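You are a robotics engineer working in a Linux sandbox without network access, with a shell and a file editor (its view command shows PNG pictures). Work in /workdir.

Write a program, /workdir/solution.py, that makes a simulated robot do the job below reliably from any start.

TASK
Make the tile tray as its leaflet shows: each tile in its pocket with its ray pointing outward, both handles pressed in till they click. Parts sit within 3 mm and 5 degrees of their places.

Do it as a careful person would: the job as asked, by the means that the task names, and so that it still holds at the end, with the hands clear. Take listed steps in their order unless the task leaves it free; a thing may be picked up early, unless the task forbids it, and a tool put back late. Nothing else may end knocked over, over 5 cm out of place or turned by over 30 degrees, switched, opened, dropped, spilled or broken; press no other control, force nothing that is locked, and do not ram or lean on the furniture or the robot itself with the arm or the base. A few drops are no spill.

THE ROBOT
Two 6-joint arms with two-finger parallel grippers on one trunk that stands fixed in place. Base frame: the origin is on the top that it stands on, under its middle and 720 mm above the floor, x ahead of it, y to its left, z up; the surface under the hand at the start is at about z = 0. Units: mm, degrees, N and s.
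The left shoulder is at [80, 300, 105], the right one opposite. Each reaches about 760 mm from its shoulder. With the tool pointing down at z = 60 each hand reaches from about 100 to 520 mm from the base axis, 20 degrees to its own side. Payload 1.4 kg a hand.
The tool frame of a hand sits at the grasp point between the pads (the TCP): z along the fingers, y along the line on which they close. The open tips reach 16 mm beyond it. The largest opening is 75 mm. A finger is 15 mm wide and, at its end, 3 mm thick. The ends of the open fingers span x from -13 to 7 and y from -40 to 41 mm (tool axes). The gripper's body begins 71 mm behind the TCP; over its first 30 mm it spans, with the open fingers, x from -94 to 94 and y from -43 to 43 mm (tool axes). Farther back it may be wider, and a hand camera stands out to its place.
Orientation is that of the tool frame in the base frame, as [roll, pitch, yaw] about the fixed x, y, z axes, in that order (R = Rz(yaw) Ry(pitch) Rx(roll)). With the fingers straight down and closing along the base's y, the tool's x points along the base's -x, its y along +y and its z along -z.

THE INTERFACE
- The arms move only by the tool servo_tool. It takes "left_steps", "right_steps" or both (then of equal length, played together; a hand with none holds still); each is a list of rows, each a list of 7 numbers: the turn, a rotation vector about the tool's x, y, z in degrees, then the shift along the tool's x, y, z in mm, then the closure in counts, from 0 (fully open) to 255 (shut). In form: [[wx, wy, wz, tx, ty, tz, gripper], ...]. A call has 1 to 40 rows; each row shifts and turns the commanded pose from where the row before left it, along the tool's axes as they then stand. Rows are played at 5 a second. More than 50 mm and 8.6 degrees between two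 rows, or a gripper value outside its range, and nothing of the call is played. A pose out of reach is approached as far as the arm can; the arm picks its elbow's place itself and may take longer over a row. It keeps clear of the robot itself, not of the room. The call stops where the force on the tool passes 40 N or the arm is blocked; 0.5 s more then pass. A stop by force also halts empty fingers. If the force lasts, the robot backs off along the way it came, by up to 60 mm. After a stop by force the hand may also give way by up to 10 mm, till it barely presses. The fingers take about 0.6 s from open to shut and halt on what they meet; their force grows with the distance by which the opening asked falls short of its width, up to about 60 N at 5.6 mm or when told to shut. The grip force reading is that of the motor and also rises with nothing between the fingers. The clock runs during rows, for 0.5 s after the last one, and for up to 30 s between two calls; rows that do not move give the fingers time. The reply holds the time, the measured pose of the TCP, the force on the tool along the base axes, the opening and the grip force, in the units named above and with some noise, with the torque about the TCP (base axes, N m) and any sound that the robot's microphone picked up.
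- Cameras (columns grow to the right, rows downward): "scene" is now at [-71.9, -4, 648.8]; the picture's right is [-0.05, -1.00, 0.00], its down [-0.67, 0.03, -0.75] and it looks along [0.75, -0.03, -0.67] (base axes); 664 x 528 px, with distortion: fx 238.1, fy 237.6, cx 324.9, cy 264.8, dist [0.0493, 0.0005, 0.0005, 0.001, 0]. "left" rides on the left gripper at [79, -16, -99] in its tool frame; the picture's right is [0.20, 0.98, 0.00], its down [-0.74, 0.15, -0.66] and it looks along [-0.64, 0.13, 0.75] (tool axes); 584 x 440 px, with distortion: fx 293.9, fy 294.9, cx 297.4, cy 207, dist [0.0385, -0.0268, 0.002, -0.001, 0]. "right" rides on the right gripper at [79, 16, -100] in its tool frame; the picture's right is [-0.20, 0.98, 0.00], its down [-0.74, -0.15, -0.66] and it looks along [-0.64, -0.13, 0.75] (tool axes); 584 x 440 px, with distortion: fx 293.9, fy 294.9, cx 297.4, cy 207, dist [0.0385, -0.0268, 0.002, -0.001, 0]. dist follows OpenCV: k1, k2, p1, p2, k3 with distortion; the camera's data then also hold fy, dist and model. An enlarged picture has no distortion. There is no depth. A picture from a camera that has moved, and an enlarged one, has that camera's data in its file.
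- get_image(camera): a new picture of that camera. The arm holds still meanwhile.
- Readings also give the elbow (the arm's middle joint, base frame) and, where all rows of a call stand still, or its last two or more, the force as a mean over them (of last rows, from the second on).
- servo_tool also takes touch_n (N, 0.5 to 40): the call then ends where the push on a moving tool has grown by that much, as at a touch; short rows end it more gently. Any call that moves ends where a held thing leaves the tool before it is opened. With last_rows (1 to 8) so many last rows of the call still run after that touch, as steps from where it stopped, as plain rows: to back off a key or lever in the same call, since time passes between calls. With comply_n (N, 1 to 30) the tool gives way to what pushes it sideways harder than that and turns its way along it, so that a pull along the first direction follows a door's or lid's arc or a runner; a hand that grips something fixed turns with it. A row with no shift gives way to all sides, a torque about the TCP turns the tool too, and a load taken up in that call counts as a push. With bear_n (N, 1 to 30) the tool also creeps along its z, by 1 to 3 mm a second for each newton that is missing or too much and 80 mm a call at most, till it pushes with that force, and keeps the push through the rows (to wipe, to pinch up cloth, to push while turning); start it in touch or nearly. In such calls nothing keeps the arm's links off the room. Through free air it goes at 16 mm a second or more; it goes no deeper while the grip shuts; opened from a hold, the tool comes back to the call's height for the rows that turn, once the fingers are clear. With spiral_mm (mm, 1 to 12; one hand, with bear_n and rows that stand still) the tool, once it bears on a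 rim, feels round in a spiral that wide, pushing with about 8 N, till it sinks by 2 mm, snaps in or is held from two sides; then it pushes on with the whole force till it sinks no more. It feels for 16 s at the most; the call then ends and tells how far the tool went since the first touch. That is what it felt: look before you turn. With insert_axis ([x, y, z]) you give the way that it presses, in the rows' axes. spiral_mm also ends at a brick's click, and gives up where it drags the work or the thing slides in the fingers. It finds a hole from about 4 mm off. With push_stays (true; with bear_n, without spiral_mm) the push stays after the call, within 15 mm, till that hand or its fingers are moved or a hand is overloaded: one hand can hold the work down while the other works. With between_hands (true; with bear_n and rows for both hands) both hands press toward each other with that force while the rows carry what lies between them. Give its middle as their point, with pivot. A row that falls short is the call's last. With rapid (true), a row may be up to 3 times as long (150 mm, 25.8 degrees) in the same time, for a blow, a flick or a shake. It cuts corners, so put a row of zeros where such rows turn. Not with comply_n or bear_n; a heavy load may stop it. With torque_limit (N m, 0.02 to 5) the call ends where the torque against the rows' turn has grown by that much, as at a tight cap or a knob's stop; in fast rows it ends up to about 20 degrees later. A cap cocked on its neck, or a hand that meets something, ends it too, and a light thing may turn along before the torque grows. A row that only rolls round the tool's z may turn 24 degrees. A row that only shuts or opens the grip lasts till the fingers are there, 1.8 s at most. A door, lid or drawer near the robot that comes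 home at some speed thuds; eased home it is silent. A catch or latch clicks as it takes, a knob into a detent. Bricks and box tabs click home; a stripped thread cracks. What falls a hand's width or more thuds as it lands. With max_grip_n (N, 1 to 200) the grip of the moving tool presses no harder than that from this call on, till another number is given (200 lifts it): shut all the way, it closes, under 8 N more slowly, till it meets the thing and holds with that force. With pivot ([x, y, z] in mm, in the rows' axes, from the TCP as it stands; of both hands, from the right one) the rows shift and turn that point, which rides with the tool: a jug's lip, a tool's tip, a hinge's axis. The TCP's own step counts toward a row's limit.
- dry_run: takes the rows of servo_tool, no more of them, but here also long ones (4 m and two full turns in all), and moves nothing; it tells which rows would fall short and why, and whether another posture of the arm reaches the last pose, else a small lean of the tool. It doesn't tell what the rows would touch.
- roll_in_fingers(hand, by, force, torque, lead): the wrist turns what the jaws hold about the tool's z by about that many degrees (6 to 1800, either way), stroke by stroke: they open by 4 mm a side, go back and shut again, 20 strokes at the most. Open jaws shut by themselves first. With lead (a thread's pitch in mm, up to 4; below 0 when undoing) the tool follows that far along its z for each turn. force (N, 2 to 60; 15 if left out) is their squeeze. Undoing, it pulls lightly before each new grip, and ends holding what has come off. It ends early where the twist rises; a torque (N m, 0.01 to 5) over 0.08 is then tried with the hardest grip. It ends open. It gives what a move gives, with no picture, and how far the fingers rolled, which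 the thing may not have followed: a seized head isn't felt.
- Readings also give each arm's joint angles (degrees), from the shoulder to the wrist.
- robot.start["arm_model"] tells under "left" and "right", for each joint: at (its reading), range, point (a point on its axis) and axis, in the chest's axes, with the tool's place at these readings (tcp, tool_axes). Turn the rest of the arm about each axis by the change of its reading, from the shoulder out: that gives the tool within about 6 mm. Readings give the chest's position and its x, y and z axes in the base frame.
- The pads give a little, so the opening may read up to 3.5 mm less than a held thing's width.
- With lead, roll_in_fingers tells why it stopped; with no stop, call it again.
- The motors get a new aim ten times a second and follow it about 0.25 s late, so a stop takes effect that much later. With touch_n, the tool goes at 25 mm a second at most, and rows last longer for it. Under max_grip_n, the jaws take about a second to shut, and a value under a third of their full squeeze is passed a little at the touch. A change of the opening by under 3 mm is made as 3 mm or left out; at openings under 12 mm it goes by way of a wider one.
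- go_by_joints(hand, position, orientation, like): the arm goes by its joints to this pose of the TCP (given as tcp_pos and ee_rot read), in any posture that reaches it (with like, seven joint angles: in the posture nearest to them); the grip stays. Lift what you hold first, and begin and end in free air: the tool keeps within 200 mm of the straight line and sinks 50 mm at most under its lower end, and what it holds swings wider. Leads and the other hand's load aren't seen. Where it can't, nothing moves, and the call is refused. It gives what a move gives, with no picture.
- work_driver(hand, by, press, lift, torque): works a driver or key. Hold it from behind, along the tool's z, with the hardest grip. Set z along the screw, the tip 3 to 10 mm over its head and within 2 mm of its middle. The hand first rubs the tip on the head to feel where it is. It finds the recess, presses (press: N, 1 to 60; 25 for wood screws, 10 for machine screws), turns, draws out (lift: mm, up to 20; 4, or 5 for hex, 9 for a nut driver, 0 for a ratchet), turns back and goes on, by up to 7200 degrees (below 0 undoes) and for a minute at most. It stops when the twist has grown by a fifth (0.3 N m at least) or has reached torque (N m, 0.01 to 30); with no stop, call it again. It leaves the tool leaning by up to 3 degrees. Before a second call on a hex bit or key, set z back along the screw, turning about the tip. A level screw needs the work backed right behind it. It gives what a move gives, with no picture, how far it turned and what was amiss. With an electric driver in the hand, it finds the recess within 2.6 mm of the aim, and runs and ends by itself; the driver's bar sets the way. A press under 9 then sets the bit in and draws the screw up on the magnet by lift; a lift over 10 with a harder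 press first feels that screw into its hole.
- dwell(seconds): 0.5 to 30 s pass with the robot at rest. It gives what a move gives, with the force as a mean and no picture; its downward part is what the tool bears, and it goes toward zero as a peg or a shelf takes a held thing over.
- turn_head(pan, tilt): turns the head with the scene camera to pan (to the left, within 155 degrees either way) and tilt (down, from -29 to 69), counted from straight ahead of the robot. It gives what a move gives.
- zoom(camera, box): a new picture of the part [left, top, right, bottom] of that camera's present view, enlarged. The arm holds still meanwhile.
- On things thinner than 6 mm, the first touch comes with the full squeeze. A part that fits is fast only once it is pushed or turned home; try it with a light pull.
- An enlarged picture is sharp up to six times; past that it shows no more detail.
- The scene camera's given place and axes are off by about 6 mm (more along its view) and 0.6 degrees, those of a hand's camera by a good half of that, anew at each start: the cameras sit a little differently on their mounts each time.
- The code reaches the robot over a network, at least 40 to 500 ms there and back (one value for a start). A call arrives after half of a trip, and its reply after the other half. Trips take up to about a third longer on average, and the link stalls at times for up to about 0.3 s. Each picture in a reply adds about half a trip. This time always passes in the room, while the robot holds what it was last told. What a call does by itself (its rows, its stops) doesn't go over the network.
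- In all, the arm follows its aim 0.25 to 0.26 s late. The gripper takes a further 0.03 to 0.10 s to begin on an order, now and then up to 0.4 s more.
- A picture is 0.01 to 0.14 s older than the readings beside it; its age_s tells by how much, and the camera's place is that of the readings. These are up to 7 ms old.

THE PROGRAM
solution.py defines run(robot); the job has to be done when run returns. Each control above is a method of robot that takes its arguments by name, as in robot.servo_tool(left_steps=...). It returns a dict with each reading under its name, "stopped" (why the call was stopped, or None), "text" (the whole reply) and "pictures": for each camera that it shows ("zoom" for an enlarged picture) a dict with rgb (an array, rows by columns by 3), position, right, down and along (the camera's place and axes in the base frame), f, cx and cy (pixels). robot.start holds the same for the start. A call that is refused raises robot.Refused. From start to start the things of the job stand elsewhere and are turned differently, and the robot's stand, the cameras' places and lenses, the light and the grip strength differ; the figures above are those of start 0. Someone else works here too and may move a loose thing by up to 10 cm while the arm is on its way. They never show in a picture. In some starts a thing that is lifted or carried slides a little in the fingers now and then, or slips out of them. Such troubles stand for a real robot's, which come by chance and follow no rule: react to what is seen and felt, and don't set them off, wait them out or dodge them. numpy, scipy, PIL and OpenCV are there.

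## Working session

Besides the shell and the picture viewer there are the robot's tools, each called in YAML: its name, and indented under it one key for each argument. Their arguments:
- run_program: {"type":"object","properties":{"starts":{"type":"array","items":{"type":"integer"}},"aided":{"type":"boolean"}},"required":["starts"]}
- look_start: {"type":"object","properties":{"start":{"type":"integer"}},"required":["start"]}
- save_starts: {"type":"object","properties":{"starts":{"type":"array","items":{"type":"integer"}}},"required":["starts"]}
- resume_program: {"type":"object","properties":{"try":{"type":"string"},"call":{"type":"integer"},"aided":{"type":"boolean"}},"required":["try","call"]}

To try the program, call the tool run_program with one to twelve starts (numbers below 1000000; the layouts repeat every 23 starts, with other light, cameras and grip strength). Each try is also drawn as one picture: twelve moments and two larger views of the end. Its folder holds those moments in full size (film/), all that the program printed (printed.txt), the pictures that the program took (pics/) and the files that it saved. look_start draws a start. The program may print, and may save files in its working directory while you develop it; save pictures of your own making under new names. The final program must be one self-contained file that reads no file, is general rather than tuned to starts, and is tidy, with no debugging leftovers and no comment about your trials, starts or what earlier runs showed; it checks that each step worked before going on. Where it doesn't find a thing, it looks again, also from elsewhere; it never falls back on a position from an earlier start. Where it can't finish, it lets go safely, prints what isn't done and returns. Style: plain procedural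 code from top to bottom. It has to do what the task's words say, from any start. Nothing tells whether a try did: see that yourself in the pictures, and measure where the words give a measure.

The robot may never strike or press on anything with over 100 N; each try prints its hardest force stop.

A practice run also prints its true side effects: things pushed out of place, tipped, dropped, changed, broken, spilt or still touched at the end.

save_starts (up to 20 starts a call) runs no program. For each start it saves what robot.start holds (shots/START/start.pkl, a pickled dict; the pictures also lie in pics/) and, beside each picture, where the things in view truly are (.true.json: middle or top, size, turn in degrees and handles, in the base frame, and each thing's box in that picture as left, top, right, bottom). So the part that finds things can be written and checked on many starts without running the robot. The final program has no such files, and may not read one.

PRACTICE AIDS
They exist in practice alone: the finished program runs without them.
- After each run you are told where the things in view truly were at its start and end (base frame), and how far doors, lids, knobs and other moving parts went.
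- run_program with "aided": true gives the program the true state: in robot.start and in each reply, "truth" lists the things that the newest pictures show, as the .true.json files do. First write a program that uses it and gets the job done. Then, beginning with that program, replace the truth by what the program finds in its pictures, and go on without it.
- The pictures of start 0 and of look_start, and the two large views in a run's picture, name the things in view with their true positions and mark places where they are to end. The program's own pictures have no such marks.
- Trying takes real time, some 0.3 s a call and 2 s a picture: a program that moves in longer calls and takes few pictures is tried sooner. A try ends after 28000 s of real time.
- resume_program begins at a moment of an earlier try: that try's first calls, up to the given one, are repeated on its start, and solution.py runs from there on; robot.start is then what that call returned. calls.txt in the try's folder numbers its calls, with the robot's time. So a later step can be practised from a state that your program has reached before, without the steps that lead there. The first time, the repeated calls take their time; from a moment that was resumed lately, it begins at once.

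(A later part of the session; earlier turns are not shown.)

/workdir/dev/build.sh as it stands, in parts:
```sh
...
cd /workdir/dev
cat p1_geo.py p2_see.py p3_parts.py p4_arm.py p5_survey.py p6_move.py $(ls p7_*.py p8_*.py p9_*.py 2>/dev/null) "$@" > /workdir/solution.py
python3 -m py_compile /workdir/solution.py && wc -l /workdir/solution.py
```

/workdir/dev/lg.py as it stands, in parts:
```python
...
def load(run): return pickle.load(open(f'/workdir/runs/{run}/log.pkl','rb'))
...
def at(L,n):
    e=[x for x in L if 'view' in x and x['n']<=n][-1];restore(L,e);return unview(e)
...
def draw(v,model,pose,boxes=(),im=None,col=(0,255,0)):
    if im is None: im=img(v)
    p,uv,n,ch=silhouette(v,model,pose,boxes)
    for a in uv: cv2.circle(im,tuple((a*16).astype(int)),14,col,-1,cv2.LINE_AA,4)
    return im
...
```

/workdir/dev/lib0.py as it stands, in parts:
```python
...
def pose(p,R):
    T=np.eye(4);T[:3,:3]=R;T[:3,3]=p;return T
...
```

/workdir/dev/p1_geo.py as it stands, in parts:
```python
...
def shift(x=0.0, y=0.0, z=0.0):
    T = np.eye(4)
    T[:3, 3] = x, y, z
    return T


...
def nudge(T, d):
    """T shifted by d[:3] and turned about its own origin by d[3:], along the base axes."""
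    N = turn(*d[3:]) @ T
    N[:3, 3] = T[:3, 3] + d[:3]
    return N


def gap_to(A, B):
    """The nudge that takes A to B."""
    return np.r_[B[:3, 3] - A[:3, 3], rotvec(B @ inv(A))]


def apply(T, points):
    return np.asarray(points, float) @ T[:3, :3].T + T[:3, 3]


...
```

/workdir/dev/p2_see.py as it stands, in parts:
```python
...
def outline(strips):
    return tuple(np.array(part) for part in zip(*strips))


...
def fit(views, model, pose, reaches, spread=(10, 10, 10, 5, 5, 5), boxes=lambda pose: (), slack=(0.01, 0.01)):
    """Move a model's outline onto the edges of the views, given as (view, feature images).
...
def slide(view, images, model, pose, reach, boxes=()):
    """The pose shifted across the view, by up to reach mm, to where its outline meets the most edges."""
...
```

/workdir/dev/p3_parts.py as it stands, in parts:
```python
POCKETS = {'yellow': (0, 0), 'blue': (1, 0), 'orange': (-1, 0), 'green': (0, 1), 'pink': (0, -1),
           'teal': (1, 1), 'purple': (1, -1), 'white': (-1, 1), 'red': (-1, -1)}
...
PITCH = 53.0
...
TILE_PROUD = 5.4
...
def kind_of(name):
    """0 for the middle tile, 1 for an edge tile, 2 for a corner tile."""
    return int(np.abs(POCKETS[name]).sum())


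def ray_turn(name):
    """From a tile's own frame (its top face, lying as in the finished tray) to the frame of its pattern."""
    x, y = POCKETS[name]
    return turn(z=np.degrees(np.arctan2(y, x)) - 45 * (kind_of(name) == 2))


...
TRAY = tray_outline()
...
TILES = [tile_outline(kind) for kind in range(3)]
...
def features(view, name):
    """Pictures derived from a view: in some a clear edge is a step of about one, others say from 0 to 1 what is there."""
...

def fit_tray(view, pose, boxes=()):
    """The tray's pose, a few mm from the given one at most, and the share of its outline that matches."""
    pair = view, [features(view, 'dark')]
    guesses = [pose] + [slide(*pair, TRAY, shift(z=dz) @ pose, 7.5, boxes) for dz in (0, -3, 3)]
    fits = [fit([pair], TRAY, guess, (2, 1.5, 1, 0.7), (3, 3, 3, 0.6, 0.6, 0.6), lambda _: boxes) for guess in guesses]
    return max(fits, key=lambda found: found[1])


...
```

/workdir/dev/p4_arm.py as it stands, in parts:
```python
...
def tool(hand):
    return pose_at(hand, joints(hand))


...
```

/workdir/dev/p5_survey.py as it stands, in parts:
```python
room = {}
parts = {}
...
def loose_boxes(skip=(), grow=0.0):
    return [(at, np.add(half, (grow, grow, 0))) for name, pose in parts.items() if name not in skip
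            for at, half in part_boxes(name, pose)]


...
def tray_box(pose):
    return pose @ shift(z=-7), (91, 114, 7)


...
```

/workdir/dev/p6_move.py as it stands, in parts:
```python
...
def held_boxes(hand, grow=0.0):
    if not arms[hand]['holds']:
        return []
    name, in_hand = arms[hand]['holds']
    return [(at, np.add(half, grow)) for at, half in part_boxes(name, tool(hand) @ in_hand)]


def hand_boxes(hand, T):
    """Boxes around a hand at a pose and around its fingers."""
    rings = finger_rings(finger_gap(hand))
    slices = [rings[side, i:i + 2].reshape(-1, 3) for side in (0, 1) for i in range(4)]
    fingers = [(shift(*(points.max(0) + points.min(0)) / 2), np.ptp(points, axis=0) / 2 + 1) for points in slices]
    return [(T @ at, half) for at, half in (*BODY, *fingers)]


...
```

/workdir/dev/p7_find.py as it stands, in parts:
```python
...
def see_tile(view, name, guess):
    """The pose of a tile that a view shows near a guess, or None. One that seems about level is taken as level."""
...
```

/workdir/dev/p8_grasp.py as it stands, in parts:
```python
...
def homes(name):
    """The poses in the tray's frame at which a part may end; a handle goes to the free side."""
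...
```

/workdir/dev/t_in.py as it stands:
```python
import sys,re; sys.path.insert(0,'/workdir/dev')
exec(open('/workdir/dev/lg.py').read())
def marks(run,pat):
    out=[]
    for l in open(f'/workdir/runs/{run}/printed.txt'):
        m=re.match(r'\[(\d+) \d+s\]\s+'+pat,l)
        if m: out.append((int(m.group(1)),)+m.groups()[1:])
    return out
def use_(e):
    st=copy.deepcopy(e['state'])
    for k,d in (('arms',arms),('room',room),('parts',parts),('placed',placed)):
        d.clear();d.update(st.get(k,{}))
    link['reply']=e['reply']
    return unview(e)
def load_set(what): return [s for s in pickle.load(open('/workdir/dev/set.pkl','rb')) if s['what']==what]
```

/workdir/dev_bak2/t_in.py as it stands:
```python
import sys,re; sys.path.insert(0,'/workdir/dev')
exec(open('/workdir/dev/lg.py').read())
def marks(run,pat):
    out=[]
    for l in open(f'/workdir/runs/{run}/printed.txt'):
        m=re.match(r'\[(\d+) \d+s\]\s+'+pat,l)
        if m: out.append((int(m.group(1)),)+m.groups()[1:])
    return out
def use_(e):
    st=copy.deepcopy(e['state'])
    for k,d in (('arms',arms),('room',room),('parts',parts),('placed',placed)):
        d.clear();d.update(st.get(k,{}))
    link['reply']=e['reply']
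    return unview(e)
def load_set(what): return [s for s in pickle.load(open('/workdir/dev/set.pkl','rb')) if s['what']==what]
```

View /workdir/pics/m.png

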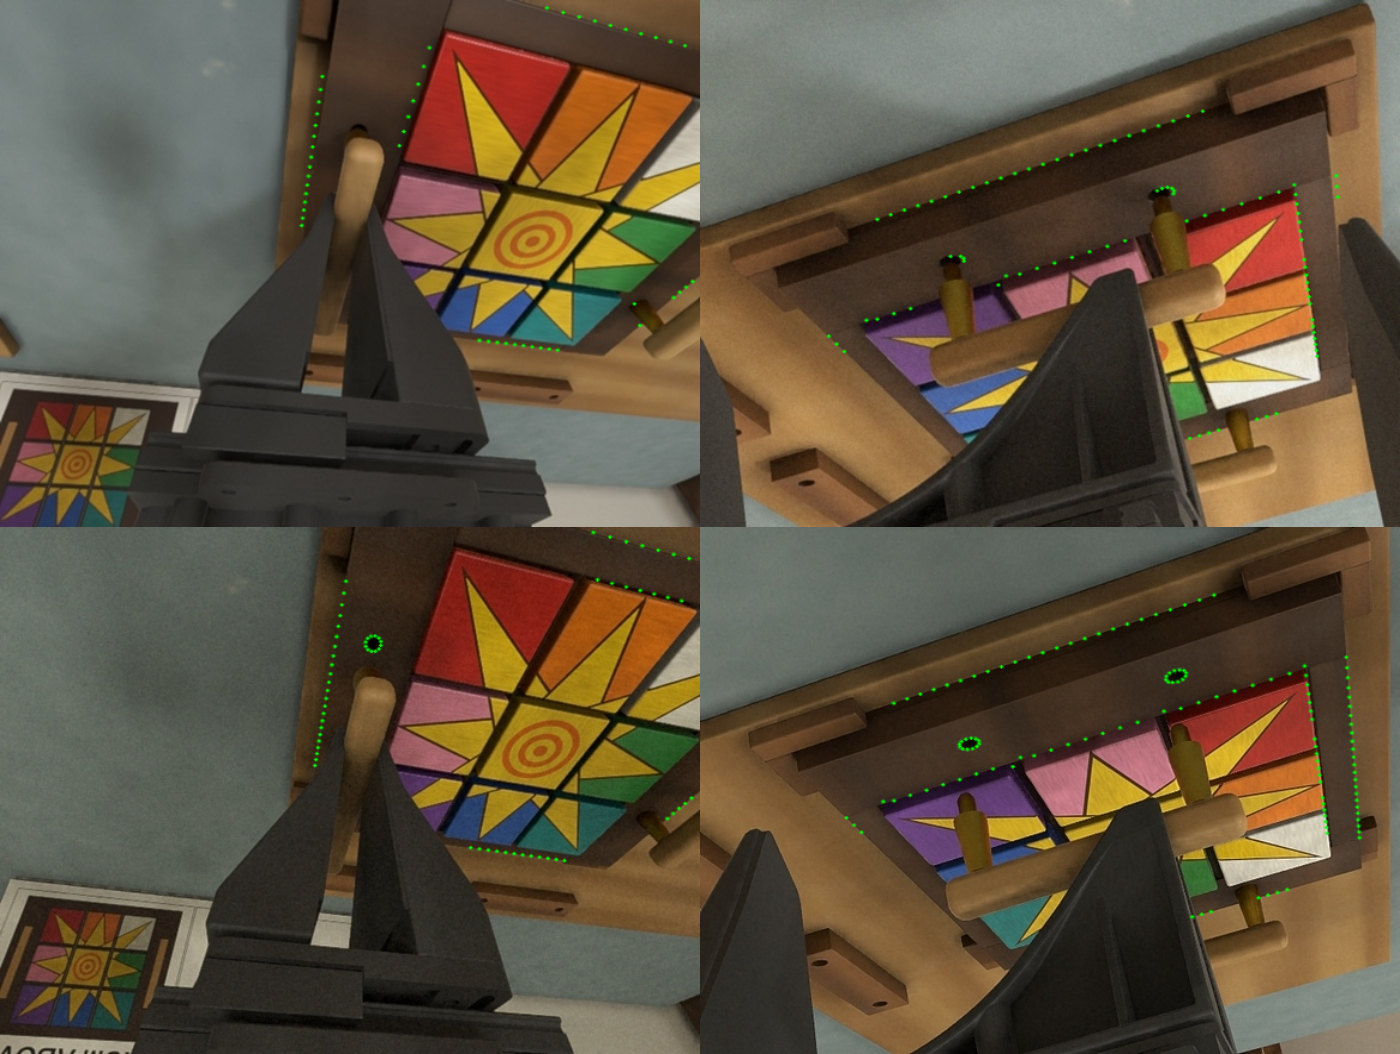

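```bash
cd /workdir/dev; mv set.pkl set018.pkl; sed -i "s/for n,res in marks(run,r'measure (\\\\S+).\* off '):/for n,res in []:/; s/for n,hand,name in marks(run,r'examine.*'): S/for n,hand,name in []: S/" mkset.py; cat mkset.py | tail -8 | cut -c1-120; python3 mkset.py 019_start{4,5,7,9,11}; cat > /tmp/g.py <<'E'
exec(open('/workdir/dev/t_in.py').read())
S=load_set('placed')
want=[('4',395),('4',405),('4',610),('9',930),('5',597),('11',685)]
ims=[]
for s in S:
    if (s['run'].split('start')[1],s['n']) not in want: continue
    name=s['name'];v=use_(s['a'])
    boxes = loose_boxes(grow=2.5)
    tray,share=fit_tray(v,room['tray'],boxes)
    v=use_(s['b']);v['pose']=room['tray']@inv(tray)@v['pose']
    home=room['tray']@homes(name)[0]
    p=see_tile(v,name,home)
    print(s['run'],s['n'],name,share,gap_to(room['tray'],tray),gap_to(home,p))
    b=loose_boxes([name]) + [tray_box(room['tray'])]
    im=draw(v,TILES[kind_of(name)],p@ray_turn(name),b)
    im=draw(v,TILES[kind_of(name)],home@ray_turn(name),b,im,(255,0,255))
    ims.append(cv2.resize(im,(584,440)))
cv2.imwrite('/workdir/pics/m.png',np.vstack([np.hstack(ims[k:k+3]) for k in (0,3)]))
E
python3 /tmp/g.py
```

```text
                    now=[x for x in L if 'reply' in x and x['n']<=e['n'] and 'truth' in x['reply']][-1]['reply']['truth'
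    for n,ok,name in marks(run,r'(NOT )?IN PLACE (\w+)'): S.append(dict(run=run,n=n,what='placed',name=name,a=ent(n-1),b
    for n,res in []:
        if res=='None' and [x for x in L if 'view' in x and x['n']==n-1]==[]: S.append(dict(run=run,n=n,what='held',a=en
        else: S.append(dict(run=run,n=n,what='held',a=ent(n-1),b=ent(n)))
    for n,hand,name in []: S.append(dict(run=run,n=n,what='loose',name=name,hand=hand,a=ent(n)))
pickle.dump(S,open('/workdir/dev/set.pkl','wb'))
print(len(S))
172
019_start4 395 orange 0.9130434782608695 [-2.08  1.16  0.3   0.11  0.22  0.34] [ 0.64  0.17  1.65 -0.16  5.53 -0.46]
019_start4 405 white 0.9043478260869565 [-2.2   1.18  0.18  0.1   0.18  0.32] [ 1.36  0.41 -0.91  2.95  3.62  0.98]
019_start4 610 pink 1.0 [ 0.42 -0.89 -2.94 -0.14 -0.04  0.17] [-3.67  2.81  5.32  0.85  0.83  0.32]
019_start5 597 red 1.0 [-0.72  0.39 -0.88 -0.21  0.03  0.26] [-0.31  1.8   5.92  2.11  2.92 -0.29]
019_start9 930 blue 0.6666666666666666 [-3.56  2.48 -6.42  0.02  0.03 -0.03] [ 3.71  0.45  7.02 -0.9  -0.92 -0.05]
019_start11 685 pink 0.95 [-0.35  0.   -0.32  0.11  0.02 -0.12] [-0.93  0.69  2.08 -0.23 -0.01 -0.37]
```

View /workdir/pics/m.png

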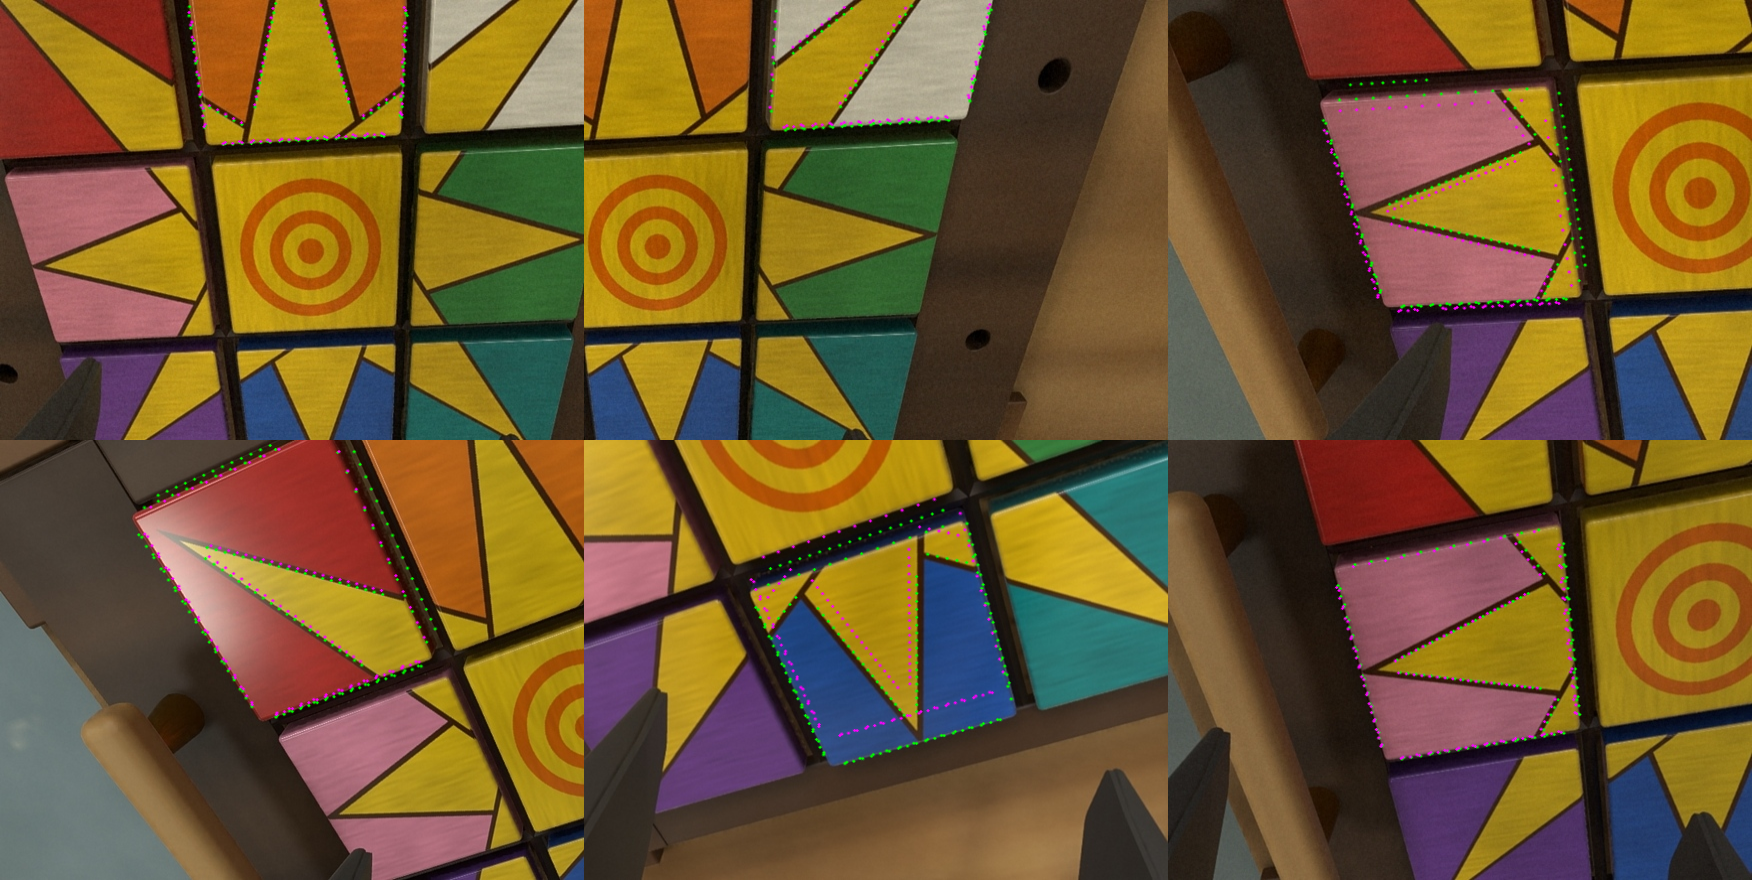

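```bash
cd /workdir; for s in 4 5 7 9 11; do grep -E "line_up|PRESS|hand_over" runs/019_start$s/printed.txt | awk '/hand_over/{f=1} f{printf "%s ", ($3=="line_up"? "L"substr($4,1,1): $3=="PRESS"?"PRESS":"|")} END{print ""}'; done
cd dev; python3 - <<'E'
def sub(f,a,b):
    s=open(f).read(); assert s.count(a)==1,(f,a,s.count(a)); open(f,'w').write(s.replace(a,b))
def swap(f,a,b,new):
    s=open(f).read(); i=s.index(a); j=s.index(b,i+1) if b else len(s); open(f,'w').write(s[:i]+new+s[j:])
swap('p3_parts.py','def fit_tray',None,'''def pocket(name):
    """A tile's place in the tray's frame, a little off the square outer walls."""
    return shift(*np.multiply(POCKETS[name], PITCH - 0.6), TILE_PROUD)


def filled_tray(names):
    """The outline of the tray and of the patterns on the named tiles in it."""
    strips = list(zip(*TRAY))
    for name in names:
        T = shift(z=0.1) @ pocket(name) @ ray_turn(name)
        strips += [(apply(T, section), way @ T[:3, :3].T, 1) for section, way, channel in zip(*TILES[kind_of(name)]) if channel]
    return outline(strips)


def fit_tray(view, pose, tiles, boxes):
    """The tray's pose, a few mm from the given one at most, and the share of its outline that matches. The tiles in it
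    help to find it, and the boxes that hide it move along with it."""
    pair, model = (view, [features(view, 'dark'), features(view, 'yellow')]), filled_tray(tiles)

    def hiding(at):
        return [(at @ inv(pose) @ box, half) for box, half in boxes]

    guesses = [pose] + [slide(*pair, model, guess, 9, hiding(guess)) for guess in (shift(z=dz) @ pose for dz in (0, -4, 4))]
    seen, share = max((fit([pair], model, guess, (3, 2, 1.5, 1.2), (3, 3, 3, 0.6, 0.6, 0.6), hiding, (0.01, 0.3))
                       for guess in guesses), key=lambda found: found[1])
    return fit([pair], TRAY, seen, (1, 0.7, 0.7), (0.4, 0.4, 0.4, 0.15, 0.15, 0.15), hiding)[0], share


def find_tray(view, pose, boxes=()):
    """As fit_tray, but for a tray that may be centimetres and degrees from the given pose."""
    pair, best = (view, [features(view, 'dark')]), (pose, 0.0)
    for dz, yaw in [(dz, yaw) for yaw in (0, -3, 3) for dz in (0, -10, 10)]:
        guess = slide(*pair, TRAY, nudge(pose, np.array([0, 0, dz, 0, 0, yaw])), 24, boxes)
        best = max(best, fit([pair], TRAY, guess, (8, 6, 4, 3, 2, 1.5, 1, 1), boxes=lambda _: boxes), key=lambda f: f[1])
        if best[1] > 0.75:
            break
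    return best
''')
E
cat > /tmp/h.py <<'E'
exec(open('/workdir/dev/t_in.py').read())
def old_fit(view, pose, boxes=()):
    pair = view, [features(view, 'dark')]
    guesses = [pose] + [slide(*pair, TRAY, shift(z=dz) @ pose, 7.5, boxes) for dz in (0, -3, 3)]
    fits = [fit([pair], TRAY, guess, (2, 1.5, 1, 0.7), (3, 3, 3, 0.6, 0.6, 0.6), lambda _: boxes) for guess in guesses]
    return max(fits, key=lambda found: found[1])
import re
for run in sys.argv[1:]:
    L=load(run)
    for n,_ in marks(run,r'measure (\S+).* at ')[:14]:
        out=[n]
        for k,o in ((n-1,'right'),(n,'left')):
            v=at(L,k)
            extra=held_boxes('left', 2.5)+hand_boxes(o,tool(o))
            a,sa=old_fit(v,room['tray'],loose_boxes(grow=2.5)+extra)
            for name in placed&set(POCKETS): parts[name]=room['tray']@pocket(name)
            b,sb=fit_tray(v,room['tray'],placed&set(POCKETS),loose_boxes(grow=2.5)+extra)
            out+=[round(sa,2),gap_to(room['tray'],a).round(1),round(sb,2),gap_to(room['tray'],b).round(1),'|']
        print(*out)
E
time python3 /tmp/h.py 019_start9 019_start4
```

```text
| LT PRESS | LF | LT PRESS 
| LT PRESS | LT PRESS 
| LT PRESS | LT PRESS 
| LT PRESS | LF | LF | LF | LF | LT PRESS 
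| LF | LT PRESS | LT PRESS 
498 0.83 [-2.6  1.5  0.8 -0.   0.6 -0.5] 0.62 [-1.4  2.  -0.3 -0.1  0.7 -0.2] | 0.82 [-1.6  2.1 -0.5 -0.   0.2  0.3] 0.88 [-2.5 -0.2  2.  -0.5  0.  -0. ] |
507 0.59 [-3.7  1.3  0.1  0.2  0.  -0.2] 0.69 [-3.1  2.1  1.   0.1  0.9 -0.5] | 0.78 [-1.5  1.6 -0.5  0.   0.1  0.1] 0.74 [-2.1  2.4 -1.2  0.1  0.4  0.3] |
513 0.6 [-3.7  1.3  0.   0.1  0.  -0.1] 0.7 [-3.7  2.3  1.4  0.2  0.9 -0.5] | 0.83 [-1.4 -0.1  0.9 -0.   0.  -0. ] 0.75 [-1.9  2.6 -1.3  0.1  0.3  0.2] |
518 0.71 [-3.6  1.2  0.   0.   0.  -0. ] 0.7 [-3.4  2.   1.   0.1  0.8 -0.5] | 0.81 [-1.1 -0.9  1.3 -0.   0.  -0.1] 0.75 [-2.   2.7 -1.5  0.2  0.4  0.3] |
581 0.57 [-0.8  0.3  0.1 -0.   0.  -0.1] 0.65 [-0.9  0.   1.1 -0.4 -0.4 -0.4] | 0.68 [-4.8  2.6 -6.3 -0.4  0.6  0.4] 0.97 [-4.2  2.9 -7.2 -0.7  0.7  0.2] |
585 0.45 [-1.3 -1.6  0.6  0.2  0.2  0.1] 0.71 [-1.1 -0.3  0.6 -0.2 -0.7 -0.4] | 0.64 [-5.4  0.5 -5.1 -0.6  0.2 -0.1] 0.99 [-4.4  3.6 -6.9 -0.3  0.1 -0.2] |
622 0.59 [-0.5  0.4  0.1  0.   0.1 -0.2] 0.7 [-0.3  0.4  0.1  0.  -0.7 -0.3] | 0.75 [-4.6  2.6 -6.1 -0.4  0.6  0.4] 0.97 [-4.   3.  -7.  -0.7  0.6  0.2] |
628 0.54 [-0.9  0.5 -0.1 -0.1 -0.  -0.3] 0.69 [-1.  -0.2  0.7  0.2 -0.9 -0.4] | 0.67 [-5.2  0.7 -5.  -0.5  0.3 -0.1] 0.99 [-4.   3.6 -6.8 -0.4  0.2 -0.3] |
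639 0.66 [-0.3  1.2 -0.3 -0.   0.  -0.5] 0.71 [-0.6  0.2  0.4  0.2 -0.9 -0.4] | 0.71 [-5.5  0.3 -4.8 -0.5  0.3 -0.2] 0.99 [-4.3  3.7 -7.  -0.4  0.2 -0.2] |
650 0.67 [-0.4  0.7 -0.3  0.1  0.2 -0.4] 0.7 [-0.7  0.4  0.2  0.3 -0.8 -0.4] | 0.69 [-4.6  2.4 -6.4 -0.4  0.7  0.4] 0.99 [-4.1  3.6 -7.2 -0.4  0.2 -0.2] |
661 0.64 [-0.3  0.5 -0.3  0.1  0.2 -0.4] 0.71 [-0.6 -0.   0.1  0.  -0.8 -0.4] | 0.7 [-3.8  2.6 -6.2 -0.4  0.6  0.3] 0.97 [-3.3  3.7 -7.1 -0.4  0.2 -0.3] |
672 0.57 [-0.7  0.5  0.   0.   0.  -0.2] 0.7 [-0.8  0.1  0.3  0.  -0.9 -0.4] | 0.74 [-3.8  2.6 -6.4 -0.4  0.6  0.4] 0.96 [-3.4  3.4 -6.9 -0.4  0.2 -0.2] |
712 0.56 [-0.5  0.2 -0.1  0.   0.1 -0.2] 0.67 [-0.6 -0.1  0.8 -0.3 -0.4 -0.4] | 0.73 [-4.4  2.5 -6.3 -0.4  0.7  0.4] 0.99 [-4.   2.8 -7.1 -0.7  0.7  0.2] |
723 0.58 [-0.9  0.   0.1  0.1  0.1 -0.2] 0.71 [-0.9 -0.3  0.6 -0.  -0.8 -0.4] | 0.75 [-4.1  2.7 -6.3 -0.4  0.6  0.3] 0.98 [-3.7  3.6 -6.9 -0.4  0.2 -0.3] |
477 0.95 [-2.4  0.8 -0.6  0.   0.1  0.1] 0.74 [-2.6  0.9 -0.5 -0.6  0.  -0.2] | 0.9 [-3.5  1.  -1.5  0.2 -0.1  0.2] 0.87 [-3.6  0.8 -1.4  0.2 -0.   0.1] |
482 1.0 [-2.2  0.1 -1.9  0.   0.  -0. ] 0.73 [-3.  -0.3 -0.1 -0.7  0.6 -0.6] | 0.58 [ 1.7 -1.5  0.2  0.  -0.1 -0. ] 0.88 [-3.2  1.4 -2.1  0.3 -0.1  0. ] |
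486 1.0 [-0.1  0.6 -2.9  0.1 -0.  -0.1] 0.74 [-3.7  0.7  0.8 -0.4  0.6 -0.5] | 0.82 [-2.6  1.7 -2.   0.1 -0.   0.2] 0.89 [-2.7  1.4 -2.5  0.4 -0.1  0. ] |
542 0.61 [-1.6  0.3  0.  -0.   0.1  0.4] 0.77 [-1.5  0.5  0.   1.1  0.4  0.7] | 0.69 [-6.9  0.2 -6.9 -0.2  0.3  0.6] 0.9 [-6.8  0.8 -7.2 -0.2  0.2  0.6] |
581 0.61 [-1.3 -0.   0.3  0.   0.1  0.3] 0.78 [-1.3  0.2  0.1  1.1  0.5  0.7] | 0.71 [-7.2  0.3 -6.9 -0.2  0.3  0.6] 0.9 [-7.1  1.1 -7.3 -0.2  0.2  0.6] |
587 0.6 [-1.7 -1.4  0.7 -0.   0.8 -0.3] 0.78 [-2.2 -1.5  0.4  1.   0.5  0.4] | 0.72 [-7.1  0.5 -7.  -0.2  0.3  0.7] 0.92 [-7.1  1.  -7.2 -0.2  0.2  0.5] |
591 0.6 [-1.9 -0.4 -0.2 -0.1  0.   0. ] 0.79 [-2.  -1.   0.1  1.   0.5  0.4] | 0.75 [-7.   0.3 -6.9 -0.2  0.3  0.6] 0.89 [-7.   0.8 -7.1 -0.2  0.3  0.5] |
real	0m10.003s
user	0m10.060s
sys	0m0.071s
```

```bash
cd /workdir; wc -l dev/*.py; cat dev/build.sh
```

```text
     8 dev/data.py
   105 dev/dbg.py
    55 dev/dbg2.py
    35 dev/e1.py
    28 dev/e2.py
    30 dev/e3.py
     8 dev/e4.py
    22 dev/e5.py
    27 dev/e6.py
    39 dev/kin0.py
    25 dev/lg.py
    15 dev/lib0.py
    75 dev/lib1.py
     8 dev/mkheads.py
    17 dev/mkset.py
    18 dev/mont.py
    46 dev/p1_geo.py
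   131 dev/p2_see.py
   375 dev/p3_parts.py
   216 dev/p4_arm.py
    94 dev/p5_survey.py
   201 dev/p6_move.py
   145 dev/p7_find.py
   144 dev/p8_grasp.py
   356 dev/p9_work.py
    16 dev/t_cal.py
    51 dev/t_fing.py
    21 dev/t_geo.py
    12 dev/t_h0.py
     9 dev/t_heads.py
    15 dev/t_hid.py
    26 dev/t_ho.py
    15 dev/t_in.py
    10 dev/t_plan.py
    18 dev/t_sur.py
    30 dev/t_t2.py
    14 dev/t_tile.py
    30 dev/t_tile0.py
    44 dev/t_tray.py
    13 dev/t_y.py
    15 dev/tc.py
    30 dev/vis0.py
    27 dev/x1.py
    30 dev/x2.py
    10 dev/x3.py
    14 dev/x4.py
    47 dev/x5.py
  2720 total
#!/bin/bash
# build.sh [extra files...]  -> solution.py
cd /workdir/dev
cat p1_geo.py p2_see.py p3_parts.py p4_arm.py p5_survey.py p6_move.py $(ls p7_*.py p8_*.py p9_*.py 2>/dev/null) "$@" > /workdir/solution.py
python3 -m py_compile /workdir/solution.py && wc -l /workdir/solution.py
```

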